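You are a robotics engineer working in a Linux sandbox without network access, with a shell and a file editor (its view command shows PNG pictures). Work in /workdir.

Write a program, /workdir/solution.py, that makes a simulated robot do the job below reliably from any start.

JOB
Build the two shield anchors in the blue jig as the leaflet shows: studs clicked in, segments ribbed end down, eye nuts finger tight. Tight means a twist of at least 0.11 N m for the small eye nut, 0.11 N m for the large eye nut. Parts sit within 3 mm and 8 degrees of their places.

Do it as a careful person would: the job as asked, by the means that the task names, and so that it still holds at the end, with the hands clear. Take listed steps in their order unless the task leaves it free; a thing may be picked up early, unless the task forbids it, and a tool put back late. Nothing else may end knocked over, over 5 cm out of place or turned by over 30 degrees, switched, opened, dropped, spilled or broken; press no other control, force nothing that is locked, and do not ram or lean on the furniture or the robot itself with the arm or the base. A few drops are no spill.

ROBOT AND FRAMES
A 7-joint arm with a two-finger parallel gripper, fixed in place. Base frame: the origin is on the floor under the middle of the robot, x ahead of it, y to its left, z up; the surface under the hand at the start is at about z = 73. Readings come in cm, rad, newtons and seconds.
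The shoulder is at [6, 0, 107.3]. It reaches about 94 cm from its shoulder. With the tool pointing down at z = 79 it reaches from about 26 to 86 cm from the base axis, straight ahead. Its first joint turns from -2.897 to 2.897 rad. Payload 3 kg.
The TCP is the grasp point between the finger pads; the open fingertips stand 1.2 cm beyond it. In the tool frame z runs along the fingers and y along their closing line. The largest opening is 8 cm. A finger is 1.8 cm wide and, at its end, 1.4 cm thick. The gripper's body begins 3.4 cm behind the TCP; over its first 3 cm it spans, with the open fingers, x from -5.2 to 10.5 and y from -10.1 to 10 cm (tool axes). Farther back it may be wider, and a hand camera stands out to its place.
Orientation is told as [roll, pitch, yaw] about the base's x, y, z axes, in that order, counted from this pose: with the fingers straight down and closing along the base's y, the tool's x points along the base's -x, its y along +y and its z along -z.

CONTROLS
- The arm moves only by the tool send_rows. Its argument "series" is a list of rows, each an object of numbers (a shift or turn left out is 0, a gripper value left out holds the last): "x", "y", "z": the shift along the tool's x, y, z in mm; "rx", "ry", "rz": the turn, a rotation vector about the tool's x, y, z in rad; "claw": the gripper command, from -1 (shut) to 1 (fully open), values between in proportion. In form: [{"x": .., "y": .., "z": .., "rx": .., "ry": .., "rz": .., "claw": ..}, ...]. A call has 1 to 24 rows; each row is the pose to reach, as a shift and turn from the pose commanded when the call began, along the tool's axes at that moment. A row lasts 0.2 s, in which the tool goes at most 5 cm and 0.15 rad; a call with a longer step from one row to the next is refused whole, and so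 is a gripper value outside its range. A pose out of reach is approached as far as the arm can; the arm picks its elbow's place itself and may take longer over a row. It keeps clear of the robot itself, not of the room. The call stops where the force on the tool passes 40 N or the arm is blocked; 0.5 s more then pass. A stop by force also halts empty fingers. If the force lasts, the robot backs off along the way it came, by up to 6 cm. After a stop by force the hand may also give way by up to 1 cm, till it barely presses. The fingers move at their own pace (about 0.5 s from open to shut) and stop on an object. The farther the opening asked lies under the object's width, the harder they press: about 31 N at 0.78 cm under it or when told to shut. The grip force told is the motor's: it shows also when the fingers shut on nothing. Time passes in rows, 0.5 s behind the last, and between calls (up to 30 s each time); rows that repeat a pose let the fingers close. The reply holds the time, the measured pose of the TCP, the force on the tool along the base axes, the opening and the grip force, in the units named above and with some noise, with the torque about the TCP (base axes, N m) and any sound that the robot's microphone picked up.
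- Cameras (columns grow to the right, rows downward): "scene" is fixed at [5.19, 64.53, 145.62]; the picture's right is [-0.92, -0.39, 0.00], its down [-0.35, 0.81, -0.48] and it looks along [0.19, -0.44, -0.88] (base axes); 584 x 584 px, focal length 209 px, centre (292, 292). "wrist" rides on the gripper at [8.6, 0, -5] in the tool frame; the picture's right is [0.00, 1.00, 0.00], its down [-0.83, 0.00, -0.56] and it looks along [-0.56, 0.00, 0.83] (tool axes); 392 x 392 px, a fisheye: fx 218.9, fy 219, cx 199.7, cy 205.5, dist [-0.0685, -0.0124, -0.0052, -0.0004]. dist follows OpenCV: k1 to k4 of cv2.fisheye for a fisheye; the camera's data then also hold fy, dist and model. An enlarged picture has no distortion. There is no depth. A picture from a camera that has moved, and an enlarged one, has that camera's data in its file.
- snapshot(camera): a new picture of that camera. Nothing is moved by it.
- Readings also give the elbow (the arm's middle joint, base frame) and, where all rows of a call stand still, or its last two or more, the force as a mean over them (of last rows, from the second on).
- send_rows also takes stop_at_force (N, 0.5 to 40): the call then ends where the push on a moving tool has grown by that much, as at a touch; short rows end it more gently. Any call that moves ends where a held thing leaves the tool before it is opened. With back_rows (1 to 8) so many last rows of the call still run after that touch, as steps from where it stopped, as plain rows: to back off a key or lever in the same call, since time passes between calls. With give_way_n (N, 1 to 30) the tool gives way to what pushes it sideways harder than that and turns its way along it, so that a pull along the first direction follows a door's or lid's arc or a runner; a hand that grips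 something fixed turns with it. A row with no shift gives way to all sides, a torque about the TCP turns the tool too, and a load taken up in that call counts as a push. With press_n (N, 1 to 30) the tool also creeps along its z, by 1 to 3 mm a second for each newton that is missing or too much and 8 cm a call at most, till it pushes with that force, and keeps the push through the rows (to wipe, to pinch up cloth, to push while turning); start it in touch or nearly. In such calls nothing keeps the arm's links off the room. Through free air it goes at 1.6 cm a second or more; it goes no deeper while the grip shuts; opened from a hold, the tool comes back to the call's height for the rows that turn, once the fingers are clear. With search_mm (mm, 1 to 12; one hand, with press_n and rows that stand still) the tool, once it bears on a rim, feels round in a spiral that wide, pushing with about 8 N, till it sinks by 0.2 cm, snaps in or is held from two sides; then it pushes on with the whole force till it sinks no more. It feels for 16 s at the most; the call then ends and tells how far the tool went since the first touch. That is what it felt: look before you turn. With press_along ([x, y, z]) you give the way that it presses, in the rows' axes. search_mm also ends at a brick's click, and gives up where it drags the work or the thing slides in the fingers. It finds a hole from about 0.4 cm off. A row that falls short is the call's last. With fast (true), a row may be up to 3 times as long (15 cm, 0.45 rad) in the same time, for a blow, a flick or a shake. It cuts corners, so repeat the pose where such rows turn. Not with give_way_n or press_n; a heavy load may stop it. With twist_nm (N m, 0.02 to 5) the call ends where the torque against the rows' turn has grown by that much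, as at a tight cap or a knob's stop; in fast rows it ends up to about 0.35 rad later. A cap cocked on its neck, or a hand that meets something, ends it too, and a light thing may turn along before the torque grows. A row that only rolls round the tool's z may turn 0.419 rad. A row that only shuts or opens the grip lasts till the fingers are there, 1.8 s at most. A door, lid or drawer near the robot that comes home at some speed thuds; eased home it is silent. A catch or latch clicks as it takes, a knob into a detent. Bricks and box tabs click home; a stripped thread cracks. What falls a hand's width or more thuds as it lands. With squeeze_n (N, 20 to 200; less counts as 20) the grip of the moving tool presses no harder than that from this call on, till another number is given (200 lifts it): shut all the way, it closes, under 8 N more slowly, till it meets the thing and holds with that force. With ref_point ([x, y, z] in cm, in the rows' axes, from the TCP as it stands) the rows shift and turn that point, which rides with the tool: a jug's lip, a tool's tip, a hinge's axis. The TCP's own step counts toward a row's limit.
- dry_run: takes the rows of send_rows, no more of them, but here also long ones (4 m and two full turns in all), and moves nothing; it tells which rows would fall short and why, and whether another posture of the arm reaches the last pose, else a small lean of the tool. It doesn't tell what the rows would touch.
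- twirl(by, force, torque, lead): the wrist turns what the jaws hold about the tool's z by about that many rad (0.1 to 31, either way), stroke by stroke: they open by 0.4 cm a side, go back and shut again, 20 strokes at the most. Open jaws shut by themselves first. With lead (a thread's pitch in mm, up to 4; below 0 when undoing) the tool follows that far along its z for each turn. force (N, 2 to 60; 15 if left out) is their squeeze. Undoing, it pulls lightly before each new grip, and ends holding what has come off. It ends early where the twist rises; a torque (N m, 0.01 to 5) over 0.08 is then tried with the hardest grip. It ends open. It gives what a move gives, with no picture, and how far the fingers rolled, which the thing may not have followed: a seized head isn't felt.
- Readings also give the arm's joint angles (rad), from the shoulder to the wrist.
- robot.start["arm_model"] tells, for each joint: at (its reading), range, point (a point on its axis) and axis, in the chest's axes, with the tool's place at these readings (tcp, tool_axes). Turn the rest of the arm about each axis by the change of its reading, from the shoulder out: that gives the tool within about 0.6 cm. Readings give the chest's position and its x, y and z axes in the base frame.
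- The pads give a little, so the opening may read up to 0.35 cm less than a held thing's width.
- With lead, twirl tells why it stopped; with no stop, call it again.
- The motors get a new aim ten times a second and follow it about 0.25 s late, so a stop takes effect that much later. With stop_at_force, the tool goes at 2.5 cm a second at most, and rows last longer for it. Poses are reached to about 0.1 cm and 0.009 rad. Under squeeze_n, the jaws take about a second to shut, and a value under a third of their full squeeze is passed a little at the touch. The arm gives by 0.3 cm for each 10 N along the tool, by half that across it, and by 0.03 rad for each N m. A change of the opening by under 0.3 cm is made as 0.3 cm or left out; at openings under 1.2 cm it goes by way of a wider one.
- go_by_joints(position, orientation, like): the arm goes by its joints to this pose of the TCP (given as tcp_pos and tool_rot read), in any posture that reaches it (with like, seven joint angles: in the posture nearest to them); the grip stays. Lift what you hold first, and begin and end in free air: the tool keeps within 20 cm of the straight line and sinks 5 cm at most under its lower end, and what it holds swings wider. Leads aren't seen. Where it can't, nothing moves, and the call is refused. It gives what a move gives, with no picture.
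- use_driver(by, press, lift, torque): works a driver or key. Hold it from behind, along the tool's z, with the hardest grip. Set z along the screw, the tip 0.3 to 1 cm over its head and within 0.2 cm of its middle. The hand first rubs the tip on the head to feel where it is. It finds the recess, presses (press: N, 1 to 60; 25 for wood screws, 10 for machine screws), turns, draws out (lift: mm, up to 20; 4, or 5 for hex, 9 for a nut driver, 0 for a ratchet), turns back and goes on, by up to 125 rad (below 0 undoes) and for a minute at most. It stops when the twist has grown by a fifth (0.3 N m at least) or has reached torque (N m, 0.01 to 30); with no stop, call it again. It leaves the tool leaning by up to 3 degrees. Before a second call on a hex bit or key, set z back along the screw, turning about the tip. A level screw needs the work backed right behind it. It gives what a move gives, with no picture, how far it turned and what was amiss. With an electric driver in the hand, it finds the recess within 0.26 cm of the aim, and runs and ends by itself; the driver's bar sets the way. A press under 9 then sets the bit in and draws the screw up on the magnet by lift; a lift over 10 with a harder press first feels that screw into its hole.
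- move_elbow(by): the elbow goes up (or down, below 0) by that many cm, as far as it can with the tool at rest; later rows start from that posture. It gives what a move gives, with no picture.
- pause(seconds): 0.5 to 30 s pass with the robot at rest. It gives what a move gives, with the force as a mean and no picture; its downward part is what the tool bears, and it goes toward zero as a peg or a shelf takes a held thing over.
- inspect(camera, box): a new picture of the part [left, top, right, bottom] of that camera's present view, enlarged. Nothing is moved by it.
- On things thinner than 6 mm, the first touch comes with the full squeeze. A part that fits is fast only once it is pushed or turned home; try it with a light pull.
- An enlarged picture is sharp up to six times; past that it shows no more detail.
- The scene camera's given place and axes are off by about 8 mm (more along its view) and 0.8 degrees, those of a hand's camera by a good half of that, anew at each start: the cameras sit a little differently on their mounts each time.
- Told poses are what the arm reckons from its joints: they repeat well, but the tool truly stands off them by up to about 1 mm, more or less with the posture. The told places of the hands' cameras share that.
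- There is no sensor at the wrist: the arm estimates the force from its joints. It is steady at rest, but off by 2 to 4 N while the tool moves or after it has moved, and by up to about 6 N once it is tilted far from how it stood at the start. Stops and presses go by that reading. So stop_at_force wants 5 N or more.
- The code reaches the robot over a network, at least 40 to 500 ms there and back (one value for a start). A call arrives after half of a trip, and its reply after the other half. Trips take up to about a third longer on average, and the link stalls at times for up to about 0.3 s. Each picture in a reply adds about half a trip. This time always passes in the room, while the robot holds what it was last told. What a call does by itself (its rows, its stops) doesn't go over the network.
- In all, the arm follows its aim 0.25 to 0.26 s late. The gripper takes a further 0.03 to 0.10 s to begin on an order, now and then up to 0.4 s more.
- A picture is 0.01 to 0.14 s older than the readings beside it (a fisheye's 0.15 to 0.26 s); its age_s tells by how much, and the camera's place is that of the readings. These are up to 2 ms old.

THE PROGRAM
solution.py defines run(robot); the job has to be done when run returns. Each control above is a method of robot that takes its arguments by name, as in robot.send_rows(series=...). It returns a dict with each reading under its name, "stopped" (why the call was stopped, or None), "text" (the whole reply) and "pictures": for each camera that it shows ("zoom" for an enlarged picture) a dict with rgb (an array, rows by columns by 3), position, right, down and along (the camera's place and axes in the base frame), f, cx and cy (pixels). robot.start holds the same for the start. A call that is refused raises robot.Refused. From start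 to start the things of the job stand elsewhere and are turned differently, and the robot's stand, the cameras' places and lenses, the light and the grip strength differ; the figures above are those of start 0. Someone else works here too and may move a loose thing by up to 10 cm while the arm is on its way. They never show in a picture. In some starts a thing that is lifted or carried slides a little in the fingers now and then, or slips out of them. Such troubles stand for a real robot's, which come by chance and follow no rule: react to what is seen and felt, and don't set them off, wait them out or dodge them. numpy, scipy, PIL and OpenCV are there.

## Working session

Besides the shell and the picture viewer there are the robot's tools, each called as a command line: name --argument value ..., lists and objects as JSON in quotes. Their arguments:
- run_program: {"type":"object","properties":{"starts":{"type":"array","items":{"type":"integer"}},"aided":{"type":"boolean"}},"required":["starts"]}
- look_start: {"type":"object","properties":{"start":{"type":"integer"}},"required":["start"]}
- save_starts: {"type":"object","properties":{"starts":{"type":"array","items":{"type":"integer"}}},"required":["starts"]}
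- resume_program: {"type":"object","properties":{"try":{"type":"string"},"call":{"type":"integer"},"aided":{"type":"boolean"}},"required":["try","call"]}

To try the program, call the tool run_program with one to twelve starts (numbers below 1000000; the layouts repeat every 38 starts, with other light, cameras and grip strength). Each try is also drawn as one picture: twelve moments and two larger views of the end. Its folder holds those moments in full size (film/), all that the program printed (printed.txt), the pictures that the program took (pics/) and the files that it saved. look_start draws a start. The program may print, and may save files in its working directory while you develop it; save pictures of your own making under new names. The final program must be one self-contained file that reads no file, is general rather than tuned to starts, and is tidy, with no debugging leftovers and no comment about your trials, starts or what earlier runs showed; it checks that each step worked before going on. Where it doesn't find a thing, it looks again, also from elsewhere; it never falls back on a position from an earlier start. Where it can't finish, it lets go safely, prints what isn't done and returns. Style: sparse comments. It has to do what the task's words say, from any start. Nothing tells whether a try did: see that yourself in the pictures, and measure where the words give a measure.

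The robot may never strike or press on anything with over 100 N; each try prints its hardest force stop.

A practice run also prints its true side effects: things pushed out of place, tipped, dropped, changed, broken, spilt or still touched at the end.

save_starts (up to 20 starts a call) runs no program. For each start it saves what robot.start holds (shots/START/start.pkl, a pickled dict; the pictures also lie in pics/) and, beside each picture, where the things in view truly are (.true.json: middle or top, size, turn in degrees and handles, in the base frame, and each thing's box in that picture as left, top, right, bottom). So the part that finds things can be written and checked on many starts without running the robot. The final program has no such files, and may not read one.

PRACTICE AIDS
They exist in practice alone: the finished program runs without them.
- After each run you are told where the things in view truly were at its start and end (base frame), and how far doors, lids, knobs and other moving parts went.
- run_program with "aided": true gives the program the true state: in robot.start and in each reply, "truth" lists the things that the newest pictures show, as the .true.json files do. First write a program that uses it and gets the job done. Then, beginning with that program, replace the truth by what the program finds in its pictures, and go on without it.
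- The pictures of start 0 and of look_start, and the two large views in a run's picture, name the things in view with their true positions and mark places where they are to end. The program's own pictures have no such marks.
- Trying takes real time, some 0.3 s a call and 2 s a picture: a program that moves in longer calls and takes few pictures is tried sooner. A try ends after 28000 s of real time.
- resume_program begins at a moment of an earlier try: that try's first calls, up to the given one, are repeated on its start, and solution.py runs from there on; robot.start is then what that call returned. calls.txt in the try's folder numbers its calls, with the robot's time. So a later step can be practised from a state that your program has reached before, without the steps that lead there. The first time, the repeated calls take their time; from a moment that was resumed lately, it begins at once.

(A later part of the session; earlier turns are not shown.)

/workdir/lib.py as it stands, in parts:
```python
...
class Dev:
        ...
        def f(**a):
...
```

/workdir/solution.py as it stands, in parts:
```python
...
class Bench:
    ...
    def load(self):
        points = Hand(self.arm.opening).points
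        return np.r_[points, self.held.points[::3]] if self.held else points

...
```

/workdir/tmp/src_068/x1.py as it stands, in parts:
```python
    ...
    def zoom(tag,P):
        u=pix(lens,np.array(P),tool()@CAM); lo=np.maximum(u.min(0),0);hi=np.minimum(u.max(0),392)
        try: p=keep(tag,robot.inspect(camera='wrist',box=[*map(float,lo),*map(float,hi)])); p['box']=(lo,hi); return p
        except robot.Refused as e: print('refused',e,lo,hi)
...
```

run_program --starts '[260,261,262,263,264,265,266,267,268,273,281,293]'

```text
start 260: the program ran to its end; ended at 1236 s after 916 calls; force stops 0; side effects: none; picture: runs/070_start260/film.png
truly, at the start (base frame, cm): small shield segment middle [23.4, 74.4, 77.6], turned -45.0 degrees; small shield segment middle [27.0, 70.9, 77.6], turned -45.0 degrees; small shield segment middle [30.5, 67.4, 77.6], turned -45.0 degrees; small spring band middle [37.3, 53.8, 73.9], turned -53.0 degrees; small shield ferrule middle [7.7, 57.8, 73.6], turned -61.0 degrees; small shield washer middle [28.8, 57.8, 74.8], turned -45.0 degrees; large shield segment middle [46.2, 26.8, 77.3], turned -163.0 degrees; large shield segment middle [57.0, 52.0, 77.3], turned 6.0 degrees; large shield segment middle [70.9, 35.6, 77.3], turned 106.0 degrees; large spring band middle [44.3, 58.9, 73.5], turned 54.0 degrees; large shield ferrule middle [55.0, 8.6, 73.6], turned 67.0 degrees; large shield washer middle [68.2, 16.6, 74.8], turned -45.0 degrees; small cone stud middle [34.8, 63.1, 79.3], turned -45.0 degrees; small eye nut middle [30.0, 38.0, 74.2], turned 169.0 degrees; large cone stud middle [74.2, 21.9, 80.1], turned -45.0 degrees; large eye nut middle [83.2, 37.5, 74.5], turned -30.0 degrees
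truly, at the end (base frame, cm): small shield segment middle [40.7, 49.0, 79.7], turned 73.0 degrees; small spring band middle [41.7, 48.7, 80.2], turned 88.0 degrees; small shield washer middle [41.7, 48.7, 83.7], turned -58.0 degrees; large shield segment middle [51.3, 38.4, 80.3], turned -167.0 degrees; large shield segment middle [49.7, 39.9, 80.3], turned 76.0 degrees; large spring band middle [50.9, 39.6, 80.2], turned 24.0 degrees; large shield ferrule middle [50.9, 39.6, 84.2], turned 112.0 degrees; large shield washer middle [50.9, 39.7, 84.9], turned -16.0 degrees; small cone stud middle [41.7, 48.8, 79.8], turned -44.0 degrees; small eye nut middle [41.7, 48.8, 86.9], turned -171.0 degrees; large cone stud middle [50.9, 39.6, 80.6], turned -14.0 degrees; large eye nut middle [50.9, 39.6, 88.8], turned 59.0 degrees; shield anchor leaflet middle [61.7, 70.9, 86.3], turned -46.0 degrees; large shield parts board middle [63.3, 21.6, 74.3], turned -45.0 degrees; small shield parts board middle [23.8, 62.7, 74.3], turned -45.0 degrees
the large ferrule slipped out
Both anchors are built and tight.

start 261: the program ran to its end; ended at 1279 s after 949 calls; force stops 0; side effects: none; picture: runs/070_start261/film.png
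truly, at the start (base frame, cm): small shield segment middle [31.1, 64.6, 77.6], turned -45.0 degrees; small shield segment middle [34.6, 61.0, 77.6], turned -45.0 degrees; small shield segment middle [38.1, 57.5, 77.6], turned -45.0 degrees; small spring band middle [24.7, 61.7, 74.4], turned -24.0 degrees; small shield ferrule middle [18.3, 43.3, 73.6], turned -79.0 degrees; small shield washer middle [36.2, 47.9, 74.8], turned -45.0 degrees; large shield segment middle [68.1, 35.8, 77.3], turned 2.0 degrees; large shield segment middle [66.2, 12.8, 78.2], turned -3.0 degrees; large shield segment middle [71.4, -5.9, 77.3], turned -110.0 degrees; large spring band middle [53.6, 2.8, 73.5], turned -49.0 degrees; large shield ferrule middle [51.5, 12.3, 74.1], turned -174.0 degrees; large shield washer middle [73.3, 9.7, 74.8], turned -37.0 degrees; small cone stud middle [42.2, 53.1, 79.3], turned -45.0 degrees; small eye nut middle [42.0, 45.2, 74.6], turned 120.0 degrees; large cone stud middle [78.6, 15.7, 80.1], turned -37.0 degrees; large eye nut middle [87.9, 7.0, 74.5], turned -54.0 degrees
truly, at the end (base frame, cm): small spring band middle [45.3, 38.2, 80.2], turned -46.0 degrees; small shield washer middle [45.3, 38.2, 83.7], turned -120.0 degrees; large shield segment middle [53.3, 29.3, 80.3], turned 76.0 degrees; large shield segment middle [54.8, 27.8, 80.3], turned -167.0 degrees; large spring band middle [54.5, 29.0, 80.2], turned -35.0 degrees; large shield ferrule middle [54.5, 29.1, 84.2], turned -98.0 degrees; large shield washer middle [54.5, 29.1, 84.9], turned -15.0 degrees; small cone stud middle [45.2, 38.2, 79.8], turned -59.0 degrees; small eye nut middle [45.2, 38.2, 86.9], turned -158.0 degrees; large cone stud middle [54.4, 29.0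, 80.6], turned -14.0 degrees; large eye nut middle [54.4, 29.0, 88.8], turned 41.0 degrees; shield anchor leaflet middle [58.6, 61.6, 86.3], turned -47.0 degrees; large shield parts board middle [67.7, 14.0, 74.3], turned -37.0 degrees; small shield parts board middle [31.3, 52.9, 74.3], turned -45.0 degrees
the small eye nut slipped out
the large stud slipped out
Both anchors are built and tight.

start 262: the program ran to its end; ended at 1297 s after 900 calls; force stops 0; side effects: none; picture: runs/070_start262/film.png
truly, at the start (base frame, cm): small shield segment middle [23.4, 72.9, 77.6], turned -45.0 degrees; small shield segment middle [26.9, 69.4, 77.6], turned -45.0 degrees; small shield segment middle [30.5, 65.8, 77.6], turned -45.0 degrees; small spring band middle [41.7, 57.4, 73.5], turned 62.0 degrees; small shield ferrule middle [16.1, 71.2, 74.2], turned 24.0 degrees; small shield washer middle [28.6, 56.2, 74.8], turned -45.0 degrees; large shield segment middle [58.4, 43.8, 77.3], turned 138.0 degrees; large shield segment middle [68.2, 29.2, 78.2], turned -32.0 degrees; large shield segment middle [71.4, 22.9, 78.2], turned 64.0 degrees; large spring band middle [57.0, 26.0, 74.4], turned -118.0 degrees; large shield ferrule middle [34.7, 34.3, 73.6], turned -28.0 degrees; large shield washer middle [72.8, 16.7, 74.8], turned -32.0 degrees; small cone stud middle [34.6, 61.5, 79.3], turned -45.0 degrees; small eye nut middle [24.0, 42.6, 74.2], turned -165.0 degrees; large cone stud middle [77.5, 23.3, 80.1], turned -32.0 degrees; large eye nut middle [61.3, 12.2, 75.0], turned 136.0 degrees
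truly, at the end (base frame, cm): small shield segment middle [40.7, 49.0, 79.7], turned 73.0 degrees; small spring band middle [41.7, 48.7, 80.2], turned -127.0 degrees; large shield segment middle [49.7, 39.9, 80.3], turned 76.0 degrees; large shield segment middle [51.2, 38.4, 80.3], turned -168.0 degrees; large spring band middle [50.9, 39.6, 80.2], turned -103.0 degrees; large shield ferrule middle [51.0, 39.6, 84.2], turned -28.0 degrees; large shield washer middle [50.9, 39.6, 84.9], turned 0.0 degrees; small eye nut middle [41.7, 48.8, 86.9], turned -84.0 degrees; large cone stud middle [50.9, 39.6, 80.6], turned 0.0 degrees; large eye nut middle [50.9, 39.6, 88.8], turned 43.0 degrees; shield anchor leaflet middle [55.2, 71.9, 86.3], turned -31.0 degrees; small shield parts board middle [23.7, 61.2, 74.3], turned -45.0 degrees
Both anchors are built and tight.

start 263: the program ran to its end; ended at 1395 s after 937 calls; force stops 0; side effects: none; picture: runs/070_start263/film.png
truly, at the start (base frame, cm): small shield segment middle [24.1, 80.2, 77.6], turned -45.0 degrees; small shield segment middle [27.6, 76.7, 77.6], turned -45.0 degrees; small shield segment middle [31.2, 73.1, 77.6], turned -45.0 degrees; small spring band middle [25.3, 67.9, 74.4], turned -64.0 degrees; small shield ferrule middle [23.6, 39.6, 73.6], turned 18.0 degrees; small shield washer middle [29.3, 63.5, 74.8], turned -45.0 degrees; large shield segment middle [30.5, 38.1, 77.3], turned 173.0 degrees; large shield segment middle [43.3, 53.5, 77.3], turned -115.0 degrees; large shield segment middle [66.5, 30.9, 77.3], turned 26.0 degrees; large spring band middle [50.5, 47.3, 73.5], turned 50.0 degrees; large shield ferrule middle [60.4, 37.4, 73.6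], turned 108.0 degrees; large shield washer middle [63.5, 13.4, 74.8], turned -42.0 degrees; small cone stud middle [35.3, 68.8, 79.3], turned -45.0 degrees; small eye nut middle [10.1, 49.4, 74.2], turned -92.0 degrees; large cone stud middle [69.2, 18.9, 80.1], turned -42.0 degrees; large eye nut middle [77.5, 31.3, 74.5], turned -174.0 degrees
truly, at the end (base frame, cm): small shield segment middle [35.4, 49.5, 79.7], turned -43.0 degrees; small shield segment middle [34.9, 47.8, 79.7], turned -165.0 degrees; small shield segment middle [33.6, 49.0, 79.7], turned 74.0 degrees; small spring band middle [34.7, 48.7, 80.2], turned -81.0 degrees; small shield washer middle [34.7, 48.7, 83.7], turned -60.0 degrees; large shield segment middle [42.6, 39.9, 80.3], turned 73.0 degrees; large shield segment middle [44.1, 38.4, 80.3], turned -165.0 degrees; large spring band middle [43.8, 39.5, 80.2], turned 128.0 degrees; large shield ferrule middle [43.9, 39.6, 84.2], turned 124.0 degrees; large shield washer middle [43.9, 39.6, 84.9], turned -15.0 degrees; small cone stud middle [34.6, 48.8, 79.8], turned -61.0 degrees; small eye nut middle [34.6, 48.8, 86.9], turned -168.0 degrees; large cone stud middle [43.8, 39.6, 80.6], turned -14.0 degrees; large eye nut middle [43.8, 39.6, 88.8], turned 71.0 degrees; shield anchor leaflet middle [64.5, 57.0, 86.3], turned -44.0 degrees
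Both anchors are built and tight.

start 264: the program ran to its end; ended at 1384 s after 911 calls; force stops 0; side effects: none; picture: runs/070_start264/film.png
truly, at the start (base frame, cm): small shield segment middle [21.5, 72.8, 77.6], turned -47.0 degrees; small shield segment middle [24.9, 69.1, 77.6], turned -47.0 degrees; small shield segment middle [28.3, 65.5, 77.6], turned -47.0 degrees; small spring band middle [8.7, 58.1, 74.3], turned 118.0 degrees; small shield ferrule middle [26.0, 37.3, 73.6], turned -156.0 degrees; small shield washer middle [26.2, 55.9, 74.8], turned -47.0 degrees; large shield segment middle [43.5, 58.6, 77.3], turned -9.0 degrees; large shield segment middle [64.3, 31.8, 78.2], turned -38.0 degrees; large shield segment middle [68.2, 28.7, 78.2], turned -38.0 degrees; large spring band middle [73.7, 39.6, 73.5], turned -117.0 degrees; large shield ferrule middle [76.9, 8.1, 73.6], turned 133.0 degrees; large shield washer middle [67.6, 19.0, 74.8], turned -38.0 degrees; small cone stud middle [32.3, 61.0, 79.3], turned -47.0 degrees; small eye nut middle [37.2, 39.6, 74.2], turned -166.0 degrees; large cone stud middle [72.9, 25.0, 80.1], turned -38.0 degrees; large eye nut middle [64.0, 9.7, 75.3], turned -1.0 degrees
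truly, at the end (base frame, cm): small spring band middle [41.7, 48.7, 80.2], turned -38.0 degrees; small shield washer middle [41.7, 48.8, 83.7], turned -60.0 degrees; large shield segment middle [49.7, 39.9, 80.3], turned 75.0 degrees; large shield segment middle [51.3, 38.4, 80.3], turned -166.0 degrees; large spring band middle [50.9, 39.5, 80.2], turned -100.0 degrees; large shield ferrule middle [50.9, 39.6, 84.2], turned -167.0 degrees; large shield washer middle [50.9, 39.6, 85.0], turned -15.0 degrees; small eye nut middle [41.7, 48.8, 86.9], turned -83.0 degrees; large cone stud middle [50.9, 39.6, 80.6], turned -14.0 degrees; large eye nut middle [50.9, 39.6, 88.8], turned 60.0 degrees; shield anchor leaflet middle [61.5, 69.4, 86.3], turned -48.0 degrees; large shield parts board middle [62.1, 23.3, 74.3], turned -38.0 degrees
Both anchors are built and tight.

start 265: the program ran to its end; ended at 1618 s after 965 calls; force stops 0; side effects: none; picture: runs/070_start265/film.png
truly, at the start (base frame, cm): small shield segment middle [26.9, 55.2, 77.6], turned -45.0 degrees; small shield segment middle [30.5, 51.7, 77.6], turned -45.0 degrees; small shield segment middle [34.0, 48.2, 77.6], turned -45.0 degrees; small spring band middle [35.0, 18.6, 73.5], turned -5.0 degrees; small shield ferrule middle [31.9, 57.9, 73.6], turned -137.0 degrees; small shield washer middle [32.2, 38.5, 74.8], turned -45.0 degrees; large shield segment middle [44.1, 16.2, 77.3], turned -165.0 degrees; large shield segment middle [61.0, 11.6, 78.2], turned 86.0 degrees; large shield segment middle [87.2, 8.3, 77.3], turned -172.0 degrees; large spring band middle [46.1, 10.6, 73.5], turned -125.0 degrees; large shield ferrule middle [59.4, 28.5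, 73.6], turned 128.0 degrees; large shield washer middle [71.8, -1.0, 74.8], turned -45.0 degrees; small cone stud middle [38.2, 43.8, 79.3], turned -45.0 degrees; small eye nut middle [55.1, 38.1, 74.2], turned 129.0 degrees; large cone stud middle [77.8, 4.3, 80.1], turned -45.0 degrees; large eye nut middle [65.3, -8.0, 75.3], turned -64.0 degrees
truly, at the end (base frame, cm): small shield segment middle [44.3, 31.4, 79.7], turned 77.0 degrees; small spring band middle [45.3, 31.2, 80.2], turned 35.0 degrees; small shield washer middle [45.2, 31.1, 83.7], turned -61.0 degrees; large shield segment middle [54.8, 20.7, 80.3], turned -167.0 degrees; large shield segment middle [55.3, 22.8, 80.3], turned -45.0 degrees; large shield segment middle [53.3, 22.3, 80.3], turned 76.0 degrees; large spring band middle [54.5, 22.0, 80.2], turned -119.0 degrees; large shield ferrule middle [54.5, 22.0, 84.2], turned -172.0 degrees; large shield washer middle [54.5, 22.0, 84.9], turned -6.0 degrees; small eye nut middle [45.2, 31.1, 86.9], turned -112.0 degrees; large eye nut middle [54.4, 21.9, 88.8], turned 24.0 degrees; shield anchor leaflet middle [67.0, 45.8, 86.3], turned -46.0 degrees; large shield parts board middle [66.8, 3.9, 74.3], turned -45.0 degrees
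the large segment slipped out
Both anchors are built and tight.

start 266: the program ran to its end; ended at 1345 s after 913 calls; force stops 0; side effects: none; picture: runs/070_start266/film.png
truly, at the start (base frame, cm): small shield segment middle [-1.1, 51.7, 77.6], turned -2.0 degrees; small shield segment middle [3.9, 51.5, 77.6], turned -2.0 degrees; small shield segment middle [8.9, 51.3, 77.6], turned -2.0 degrees; small spring band middle [0.1, 75.1, 73.5], turned -161.0 degrees; small shield ferrule middle [44.0, 30.5, 73.6], turned 108.0 degrees; small shield washer middle [14.1, 43.0, 74.8], turned -2.0 degrees; large shield segment middle [36.1, 37.6, 77.3], turned 93.0 degrees; large shield segment middle [39.2, 56.2, 77.3], turned -148.0 degrees; large shield segment middle [73.7, 38.4, 78.2], turned 94.0 degrees; large spring band middle [68.6, 43.5, 74.4], turned -138.0 degrees; large shield ferrule middle [51.0, 38.1, 73.6], turned 33.0 degrees; large shield washer middle [76.8, 44.1, 74.8], turned -16.0 degrees; small cone stud middle [14.9, 51.0, 79.3], turned -2.0 degrees; small eye nut middle [29.7, 39.6, 74.2], turned 97.0 degrees; large cone stud middle [79.6, 51.6, 80.1], turned -16.0 degrees; large eye nut middle [71.2, 29.9, 74.7], turned -17.0 degrees
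truly, at the end (base frame, cm): small shield segment middle [30.9, 48.5, 79.7], turned -122.0 degrees; small spring band middle [30.0, 49.1, 80.2], turned 161.0 degrees; small shield washer middle [30.1, 49.0, 83.7], turned -16.0 degrees; large shield segment middle [41.9, 48.4, 80.3], turned 121.0 degrees; large shield segment middle [44.1, 48.4, 80.3], turned -122.0 degrees; large spring band middle [43.0, 49.1, 80.2], turned -139.0 degrees; large shield ferrule middle [43.0, 49.1, 84.2], turned 46.0 degrees; large shield washer middle [43.0, 49.0, 84.9], turned 29.0 degrees; small cone stud middle [30.0, 49.0, 79.8], turned -17.0 degrees; small eye nut middle [30.0, 49.0, 86.9], turned -156.0 degrees; large cone stud middle [43.0, 49.0, 80.6], turned 105.0 degrees; large eye nut middle [43.0, 49.0, 88.8], turned 57.0 degrees
Both anchors are built and tight.

start 267: the program ran to its end; ended at 1300 s after 891 calls; force stops 0; side effects: none; picture: runs/070_start267/film.png
truly, at the start (base frame, cm): small shield segment middle [33.7, 67.1, 77.6], turned -42.0 degrees; small shield segment middle [37.4, 63.7, 77.6], turned -42.0 degrees; small shield segment middle [41.1, 60.4, 77.6], turned -42.0 degrees; small spring band middle [21.5, 42.5, 73.5], turned 40.0 degrees; small shield ferrule middle [36.8, 43.7, 74.5], turned 50.0 degrees; small shield washer middle [39.8, 50.7, 74.8], turned -42.0 degrees; large shield segment middle [62.4, 37.2, 77.3], turned -64.0 degrees; large shield segment middle [66.8, 12.7, 78.2], turned -23.0 degrees; large shield segment middle [72.2, 13.4, 78.2], turned -29.0 degrees; large spring band middle [46.3, 14.7, 73.5], turned -170.0 degrees; large shield ferrule middle [48.3, 22.7, 73.6], turned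 40.0 degrees; large shield washer middle [73.1, 3.6, 74.8], turned -29.0 degrees; small cone stud middle [45.5, 56.3, 79.3], turned -42.0 degrees; small eye nut middle [43.0, 29.1, 74.2], turned 138.0 degrees; large cone stud middle [77.4, 10.4, 80.1], turned -29.0 degrees; large eye nut middle [66.5, -6.5, 75.0], turned 29.0 degrees
truly, at the end (base frame, cm): small spring band middle [45.3, 38.1, 80.2], turned 15.0 degrees; small shield washer middle [45.3, 38.2, 83.7], turned -30.0 degrees; large shield segment middle [54.8, 27.8, 80.3], turned -167.0 degrees; large shield segment middle [53.3, 29.3, 80.3], turned 76.0 degrees; large shield segment middle [55.3, 29.9, 80.3], turned -45.0 degrees; large spring band middle [54.5, 29.0, 80.2], turned -154.0 degrees; large shield ferrule middle [54.5, 29.0, 84.2], turned 100.0 degrees; large shield washer middle [54.5, 29.0, 84.9], turned -1.0 degrees; small cone stud middle [45.3, 38.2, 79.8], turned -45.0 degrees; small eye nut middle [45.3, 38.2, 86.9], turned 172.0 degrees; large cone stud middle [54.4, 29.0, 80.6], turned -14.0 degrees; large eye nut middle [54.4, 29.0, 88.8], turned 39.0 degrees
Both anchors are built and tight.

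start 268: the program ran to its end; ended at 1514 s after 914 calls; force stops 0; side effects: none; picture: runs/070_start268/film.png
truly, at the start (base frame, cm): small shield segment middle [35.1, 58.2, 77.6], turned -41.0 degrees; small shield segment middle [38.9, 54.9, 77.6], turned -41.0 degrees; small shield segment middle [42.6, 51.6, 77.6], turned -41.0 degrees; small spring band middle [47.0, 59.3, 73.5], turned 79.0 degrees; small shield ferrule middle [66.2, 42.5, 73.6], turned -167.0 degrees; small shield washer middle [41.4, 41.9, 74.8], turned -41.0 degrees; large shield segment middle [56.5, 20.9, 77.3], turned 83.0 degrees; large shield segment middle [60.3, 3.6, 77.3], turned -136.0 degrees; large shield segment middle [90.1, -3.6, 77.3], turned 3.0 degrees; large spring band middle [70.3, 18.7, 74.4], turned 111.0 degrees; large shield ferrule middle [71.4, 36.1, 73.6], turned 132.0 degrees; large shield washer middle [82.3, 6.5, 74.8], turned -57.0 degrees; small cone stud middle [47.1, 47.6, 79.3], turned -41.0 degrees; small eye nut middle [58.2, 50.0, 74.2], turned -69.0 degrees; large cone stud middle [89.3, 10.5, 80.1], turned -57.0 degrees; large eye nut middle [73.9, -8.0, 74.5], turned 150.0 degrees
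truly, at the end (base frame, cm): small shield segment middle [56.2, 33.6, 79.7], turned -168.0 degrees; small shield segment middle [54.9, 34.9, 79.7], turned 77.0 degrees; small spring band middle [55.9, 34.7, 80.2], turned 44.0 degrees; small shield washer middle [55.9, 34.7, 83.7], turned -61.0 degrees; large shield segment middle [65.4, 24.3, 80.3], turned -168.0 degrees; large shield segment middle [63.9, 25.8, 80.3], turned 76.0 degrees; large spring band middle [65.1, 25.5, 80.2], turned 37.0 degrees; large shield ferrule middle [65.1, 25.5, 84.2], turned -169.0 degrees; large shield washer middle [65.1, 25.5, 84.9], turned -31.0 degrees; small eye nut middle [55.9, 34.6, 86.9], turned -109.0 degrees; large eye nut middle [65.1, 25.5, 88.8], turned 28.0 degrees; large shield parts board middle [78.5, 12.3, 74.3], turned -57.0 degrees; shield anchor leaflet middle [79.9, 54.6, 86.3], turned -48.0 degrees
Both anchors are built and tight.

start 273: the program ran to its end; ended at 1648 s after 1049 calls; force stops 0; side effects: none; picture: runs/070_start273/film.png
truly, at the start (base frame, cm): small shield segment middle [27.5, 65.9, 77.6], turned -41.0 degrees; small shield segment middle [31.3, 62.7, 77.6], turned -41.0 degrees; small shield segment middle [35.1, 59.4, 77.6], turned -41.0 degrees; small spring band middle [25.9, 29.9, 73.5], turned 104.0 degrees; small shield ferrule middle [39.4, 34.2, 73.6], turned 54.0 degrees; small shield washer middle [34.0, 49.7, 74.8], turned -41.0 degrees; large shield segment middle [61.3, 43.1, 77.3], turned -170.0 degrees; large shield segment middle [64.9, 5.3, 78.2], turned 9.0 degrees; large shield segment middle [83.8, 2.2, 73.6], turned -21.0 degrees; large spring band middle [77.5, 22.9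, 73.5], turned 61.0 degrees; large shield ferrule middle [46.8, 21.4, 73.6], turned -6.0 degrees; large shield washer middle [71.8, 6.0, 74.8], turned -45.0 degrees; small cone stud middle [39.6, 55.4, 79.3], turned -41.0 degrees; small eye nut middle [36.8, 26.6, 74.2], turned 86.0 degrees; large cone stud middle [77.8, 11.3, 80.1], turned -45.0 degrees; large eye nut middle [61.8, -6.8, 74.5], turned 11.0 degrees
truly, at the end (base frame, cm): small spring band middle [45.3, 38.2, 80.2], turned 103.0 degrees; small shield washer middle [45.3, 38.2, 83.7], turned -60.0 degrees; large shield segment middle [53.3, 29.3, 80.3], turned 75.0 degrees; large shield segment middle [54.8, 27.8, 80.3], turned -167.0 degrees; large spring band middle [54.5, 29.0, 80.2], turned 80.0 degrees; large shield ferrule middle [54.5, 29.0, 84.2], turned -7.0 degrees; large shield washer middle [54.5, 29.0, 84.9], turned -11.0 degrees; small eye nut middle [45.2, 38.2, 86.9], turned -110.0 degrees; large cone stud middle [54.4, 29.0, 80.6], turned -30.0 degrees; large eye nut middle [54.4, 29.0, 88.8], turned 25.0 degrees; shield anchor leaflet middle [69.9, 54.1, 86.3], turned -47.0 degrees; large shield parts board middle [66.8, 11.0, 74.3], turned -45.0 degrees
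the small eye nut slipped out
Both anchors are built and tight.

start 281: the program ran to its end; ended at 1228 s after 892 calls; force stops 0; side effects: none; picture: runs/070_start281/film.png
truly, at the start (base frame, cm): small shield segment middle [19.5, 68.1, 77.6], turned -40.0 degrees; small shield segment middle [23.3, 64.9, 77.6], turned -40.0 degrees; small shield segment middle [27.1, 61.7, 77.6], turned -40.0 degrees; small spring band middle [24.9, 76.8, 73.5], turned 173.0 degrees; small shield ferrule middle [23.1, 47.5, 74.5], turned 151.0 degrees; small shield washer middle [26.1, 51.9, 74.8], turned -40.0 degrees; large shield segment middle [38.4, 34.0, 77.3], turned -148.0 degrees; large shield segment middle [76.8, 43.9, 77.3], turned 149.0 degrees; large shield segment middle [79.6, 39.1, 77.3], turned 140.0 degrees; large spring band middle [41.8, 28.7, 73.5], turned 33.0 degrees; large shield ferrule middle [52.3, 24.6, 74.5], turned 96.0 degrees; large shield washer middle [66.1, 16.4, 74.8], turned -48.0 degrees; small cone stud middle [31.7, 57.7, 79.3], turned -40.0 degrees; small eye nut middle [55.8, 53.8, 74.2], turned 99.0 degrees; large cone stud middle [72.4, 21.3, 80.1], turned -48.0 degrees; large eye nut middle [82.7, 12.6, 74.5], turned -38.0 degrees
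truly, at the end (base frame, cm): small shield segment middle [42.0, 47.8, 79.7], turned -165.0 degrees; small spring band middle [41.7, 48.7, 80.2], turned 161.0 degrees; large shield segment middle [51.2, 38.4, 80.3], turned -167.0 degrees; large shield segment middle [49.7, 39.9, 80.3], turned 75.0 degrees; large spring band middle [51.0, 39.6, 80.2], turned 40.0 degrees; large shield ferrule middle [50.9, 39.6, 84.2], turned 110.0 degrees; large shield washer middle [50.9, 39.6, 84.9], turned -15.0 degrees; small eye nut middle [41.7, 48.8, 86.9], turned -82.0 degrees; large cone stud middle [50.9, 39.6, 80.6], turned -14.0 degrees; large eye nut middle [50.9, 39.6, 88.8], turned 39.0 degrees; small shield parts board middle [20.8, 56.4, 74.3], turned -40.0 degrees; shield anchor leaflet middle [64.0, 70.1, 86.3], turned -52.0 degrees; large shield parts board middle [61.4, 21.6, 74.3], turned -49.0 degrees
the small ferrule has moved
Both anchors are built and tight.

start 293: the program ran to its end; ended at 1237 s after 920 calls; force stops 0; side effects: none; picture: runs/070_start293/film.png
truly, at the start (base frame, cm): small shield segment middle [26.9, 69.4, 77.6], turned -45.0 degrees; small shield segment middle [30.5, 65.8, 77.6], turned -45.0 degrees; small shield segment middle [34.0, 62.3, 77.6], turned -45.0 degrees; small spring band middle [49.4, 56.1, 73.5], turned 99.0 degrees; small shield ferrule middle [41.8, 64.4, 73.6], turned -62.0 degrees; small shield washer middle [32.2, 52.7, 74.8], turned -45.0 degrees; large shield segment middle [66.1, 35.9, 77.3], turned 38.0 degrees; large shield segment middle [66.7, 15.4, 78.2], turned 43.0 degrees; large shield segment middle [73.0, 15.2, 78.2], turned -61.0 degrees; large spring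 band middle [36.6, 39.9, 73.5], turned 148.0 degrees; large shield ferrule middle [46.3, 28.9, 73.6], turned -155.0 degrees; large shield washer middle [68.6, 6.5, 74.8], turned -61.0 degrees; small cone stud middle [38.2, 58.0, 79.3], turned -45.0 degrees; small eye nut middle [17.2, 45.1, 74.2], turned -119.0 degrees; large cone stud middle [75.8, 10.0, 80.1], turned -61.0 degrees; large eye nut middle [60.0, 9.7, 75.4], turned 143.0 degrees
truly, at the end (base frame, cm): small spring band middle [45.2, 45.2, 80.2], turned 160.0 degrees; small shield washer middle [45.3, 45.3, 83.7], turned -60.0 degrees; large shield segment middle [53.3, 36.4, 80.3], turned 75.0 degrees; large shield segment middle [54.8, 34.9, 80.3], turned -167.0 degrees; large spring band middle [54.4, 36.0, 80.2], turned 164.0 degrees; large shield ferrule middle [54.5, 36.1, 84.2], turned -141.0 degrees; large shield washer middle [54.5, 36.1, 84.9], turned -30.0 degrees; small eye nut middle [45.3, 45.3, 86.9], turned 69.0 degrees; large cone stud middle [54.4, 36.1, 80.6], turned -45.0 degrees; large eye nut middle [54.4, 36.1, 88.8], turned 44.0 degrees; shield anchor leaflet middle [66.2, 66.6, 86.3], turned -55.0 degrees; small shield parts board middle [27.2, 57.6, 74.3], turned -45.0 degrees
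Both anchors are built and tight.
```

```bash
cd /workdir && cmp solution.py runs/070_start293/solution.py && echo same && ls runs/070_start260/film | tr '\n' ' '; python - <<'E'
import glob,json,numpy as np,cv2
cells=[]
for r in sorted(glob.glob('runs/070_*')):
    fs=sorted(glob.glob(f'{r}/pics/*zoom.png'),key=lambda f:int(f.split('/')[-1].split('_')[0]))
    end=cv2.resize(cv2.imread(r+'/film.png')[640:900,760:1160],(400,260))
    # the last views from outside of each anchor: those taken just before the screwing
    D=[json.load(open(f[:-3]+'json')) for f in fs]; P=np.array([d['position'] for d in D]); picks=[]
    for k in range(len(fs)-4,len(fs)-90,-1):
        if np.ptp(P[k+1:k+4,2])<.45 and P[k,2]>P[k+1,2]+4: picks.append(k)
        if len(picks)==2: break
    ims=[cv2.resize(cv2.imread(fs[k]),(260,260),interpolation=cv2.INTER_AREA)[::-1,::-1][:,60:200] for k in picks[::-1]]
    ims+=[np.zeros((260,140,3),'u1')]*(2-len(ims))
    c=np.hstack([end,*ims]); cv2.putText(c,r[-3:],(3,18),0,.6,(0,255,0),2); cells.append(c)
cv2.imwrite('tmp/m.png',np.vstack([np.hstack(cells[i:i+3]) for i in range(0,12,3)]))
E
```

```text
same
00_0s.png 01_39s.png 02_86s.png 03_128s.png 04_206s.png 05_290s.png 06_446s.png 07_612s.png 08_759s.png 09_888s.png 10_1094s.png 11_1236s.png 
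```

View /workdir/tmp/m.png

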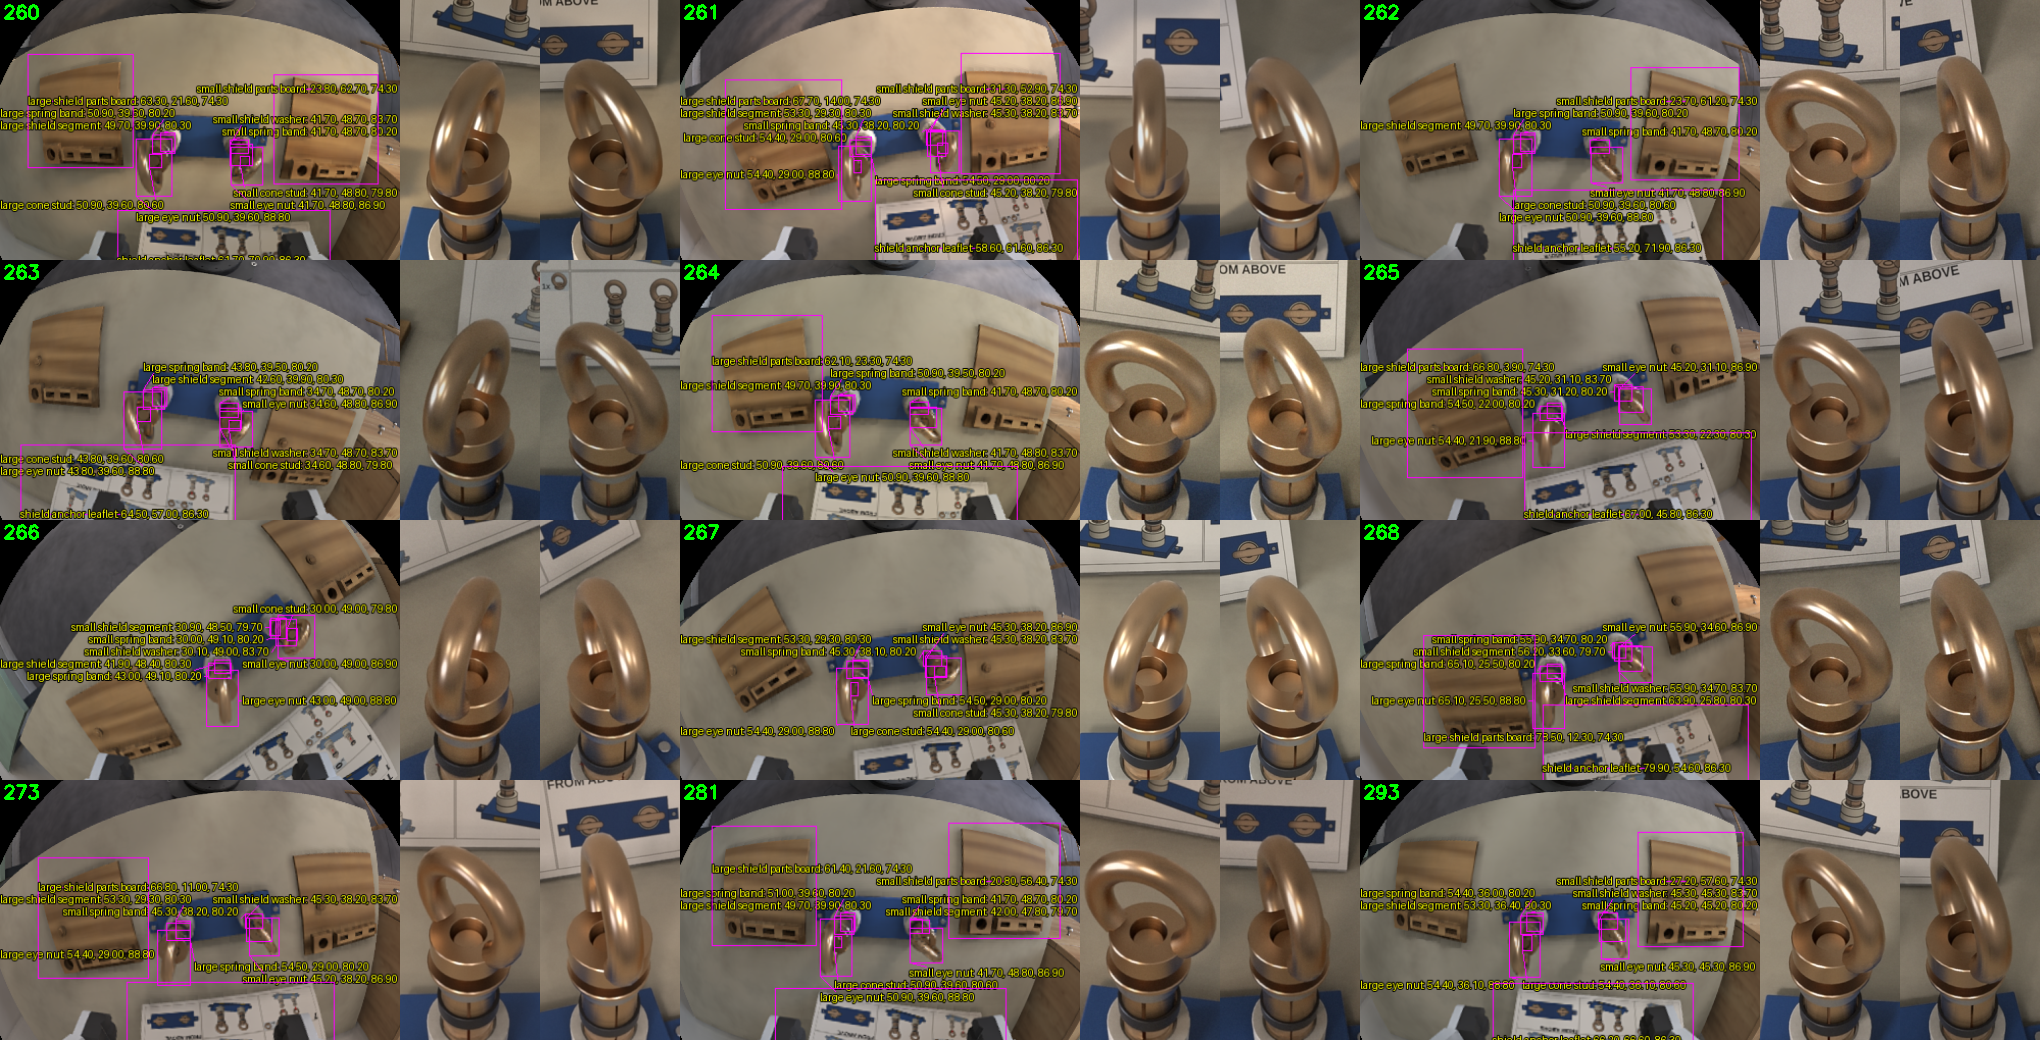

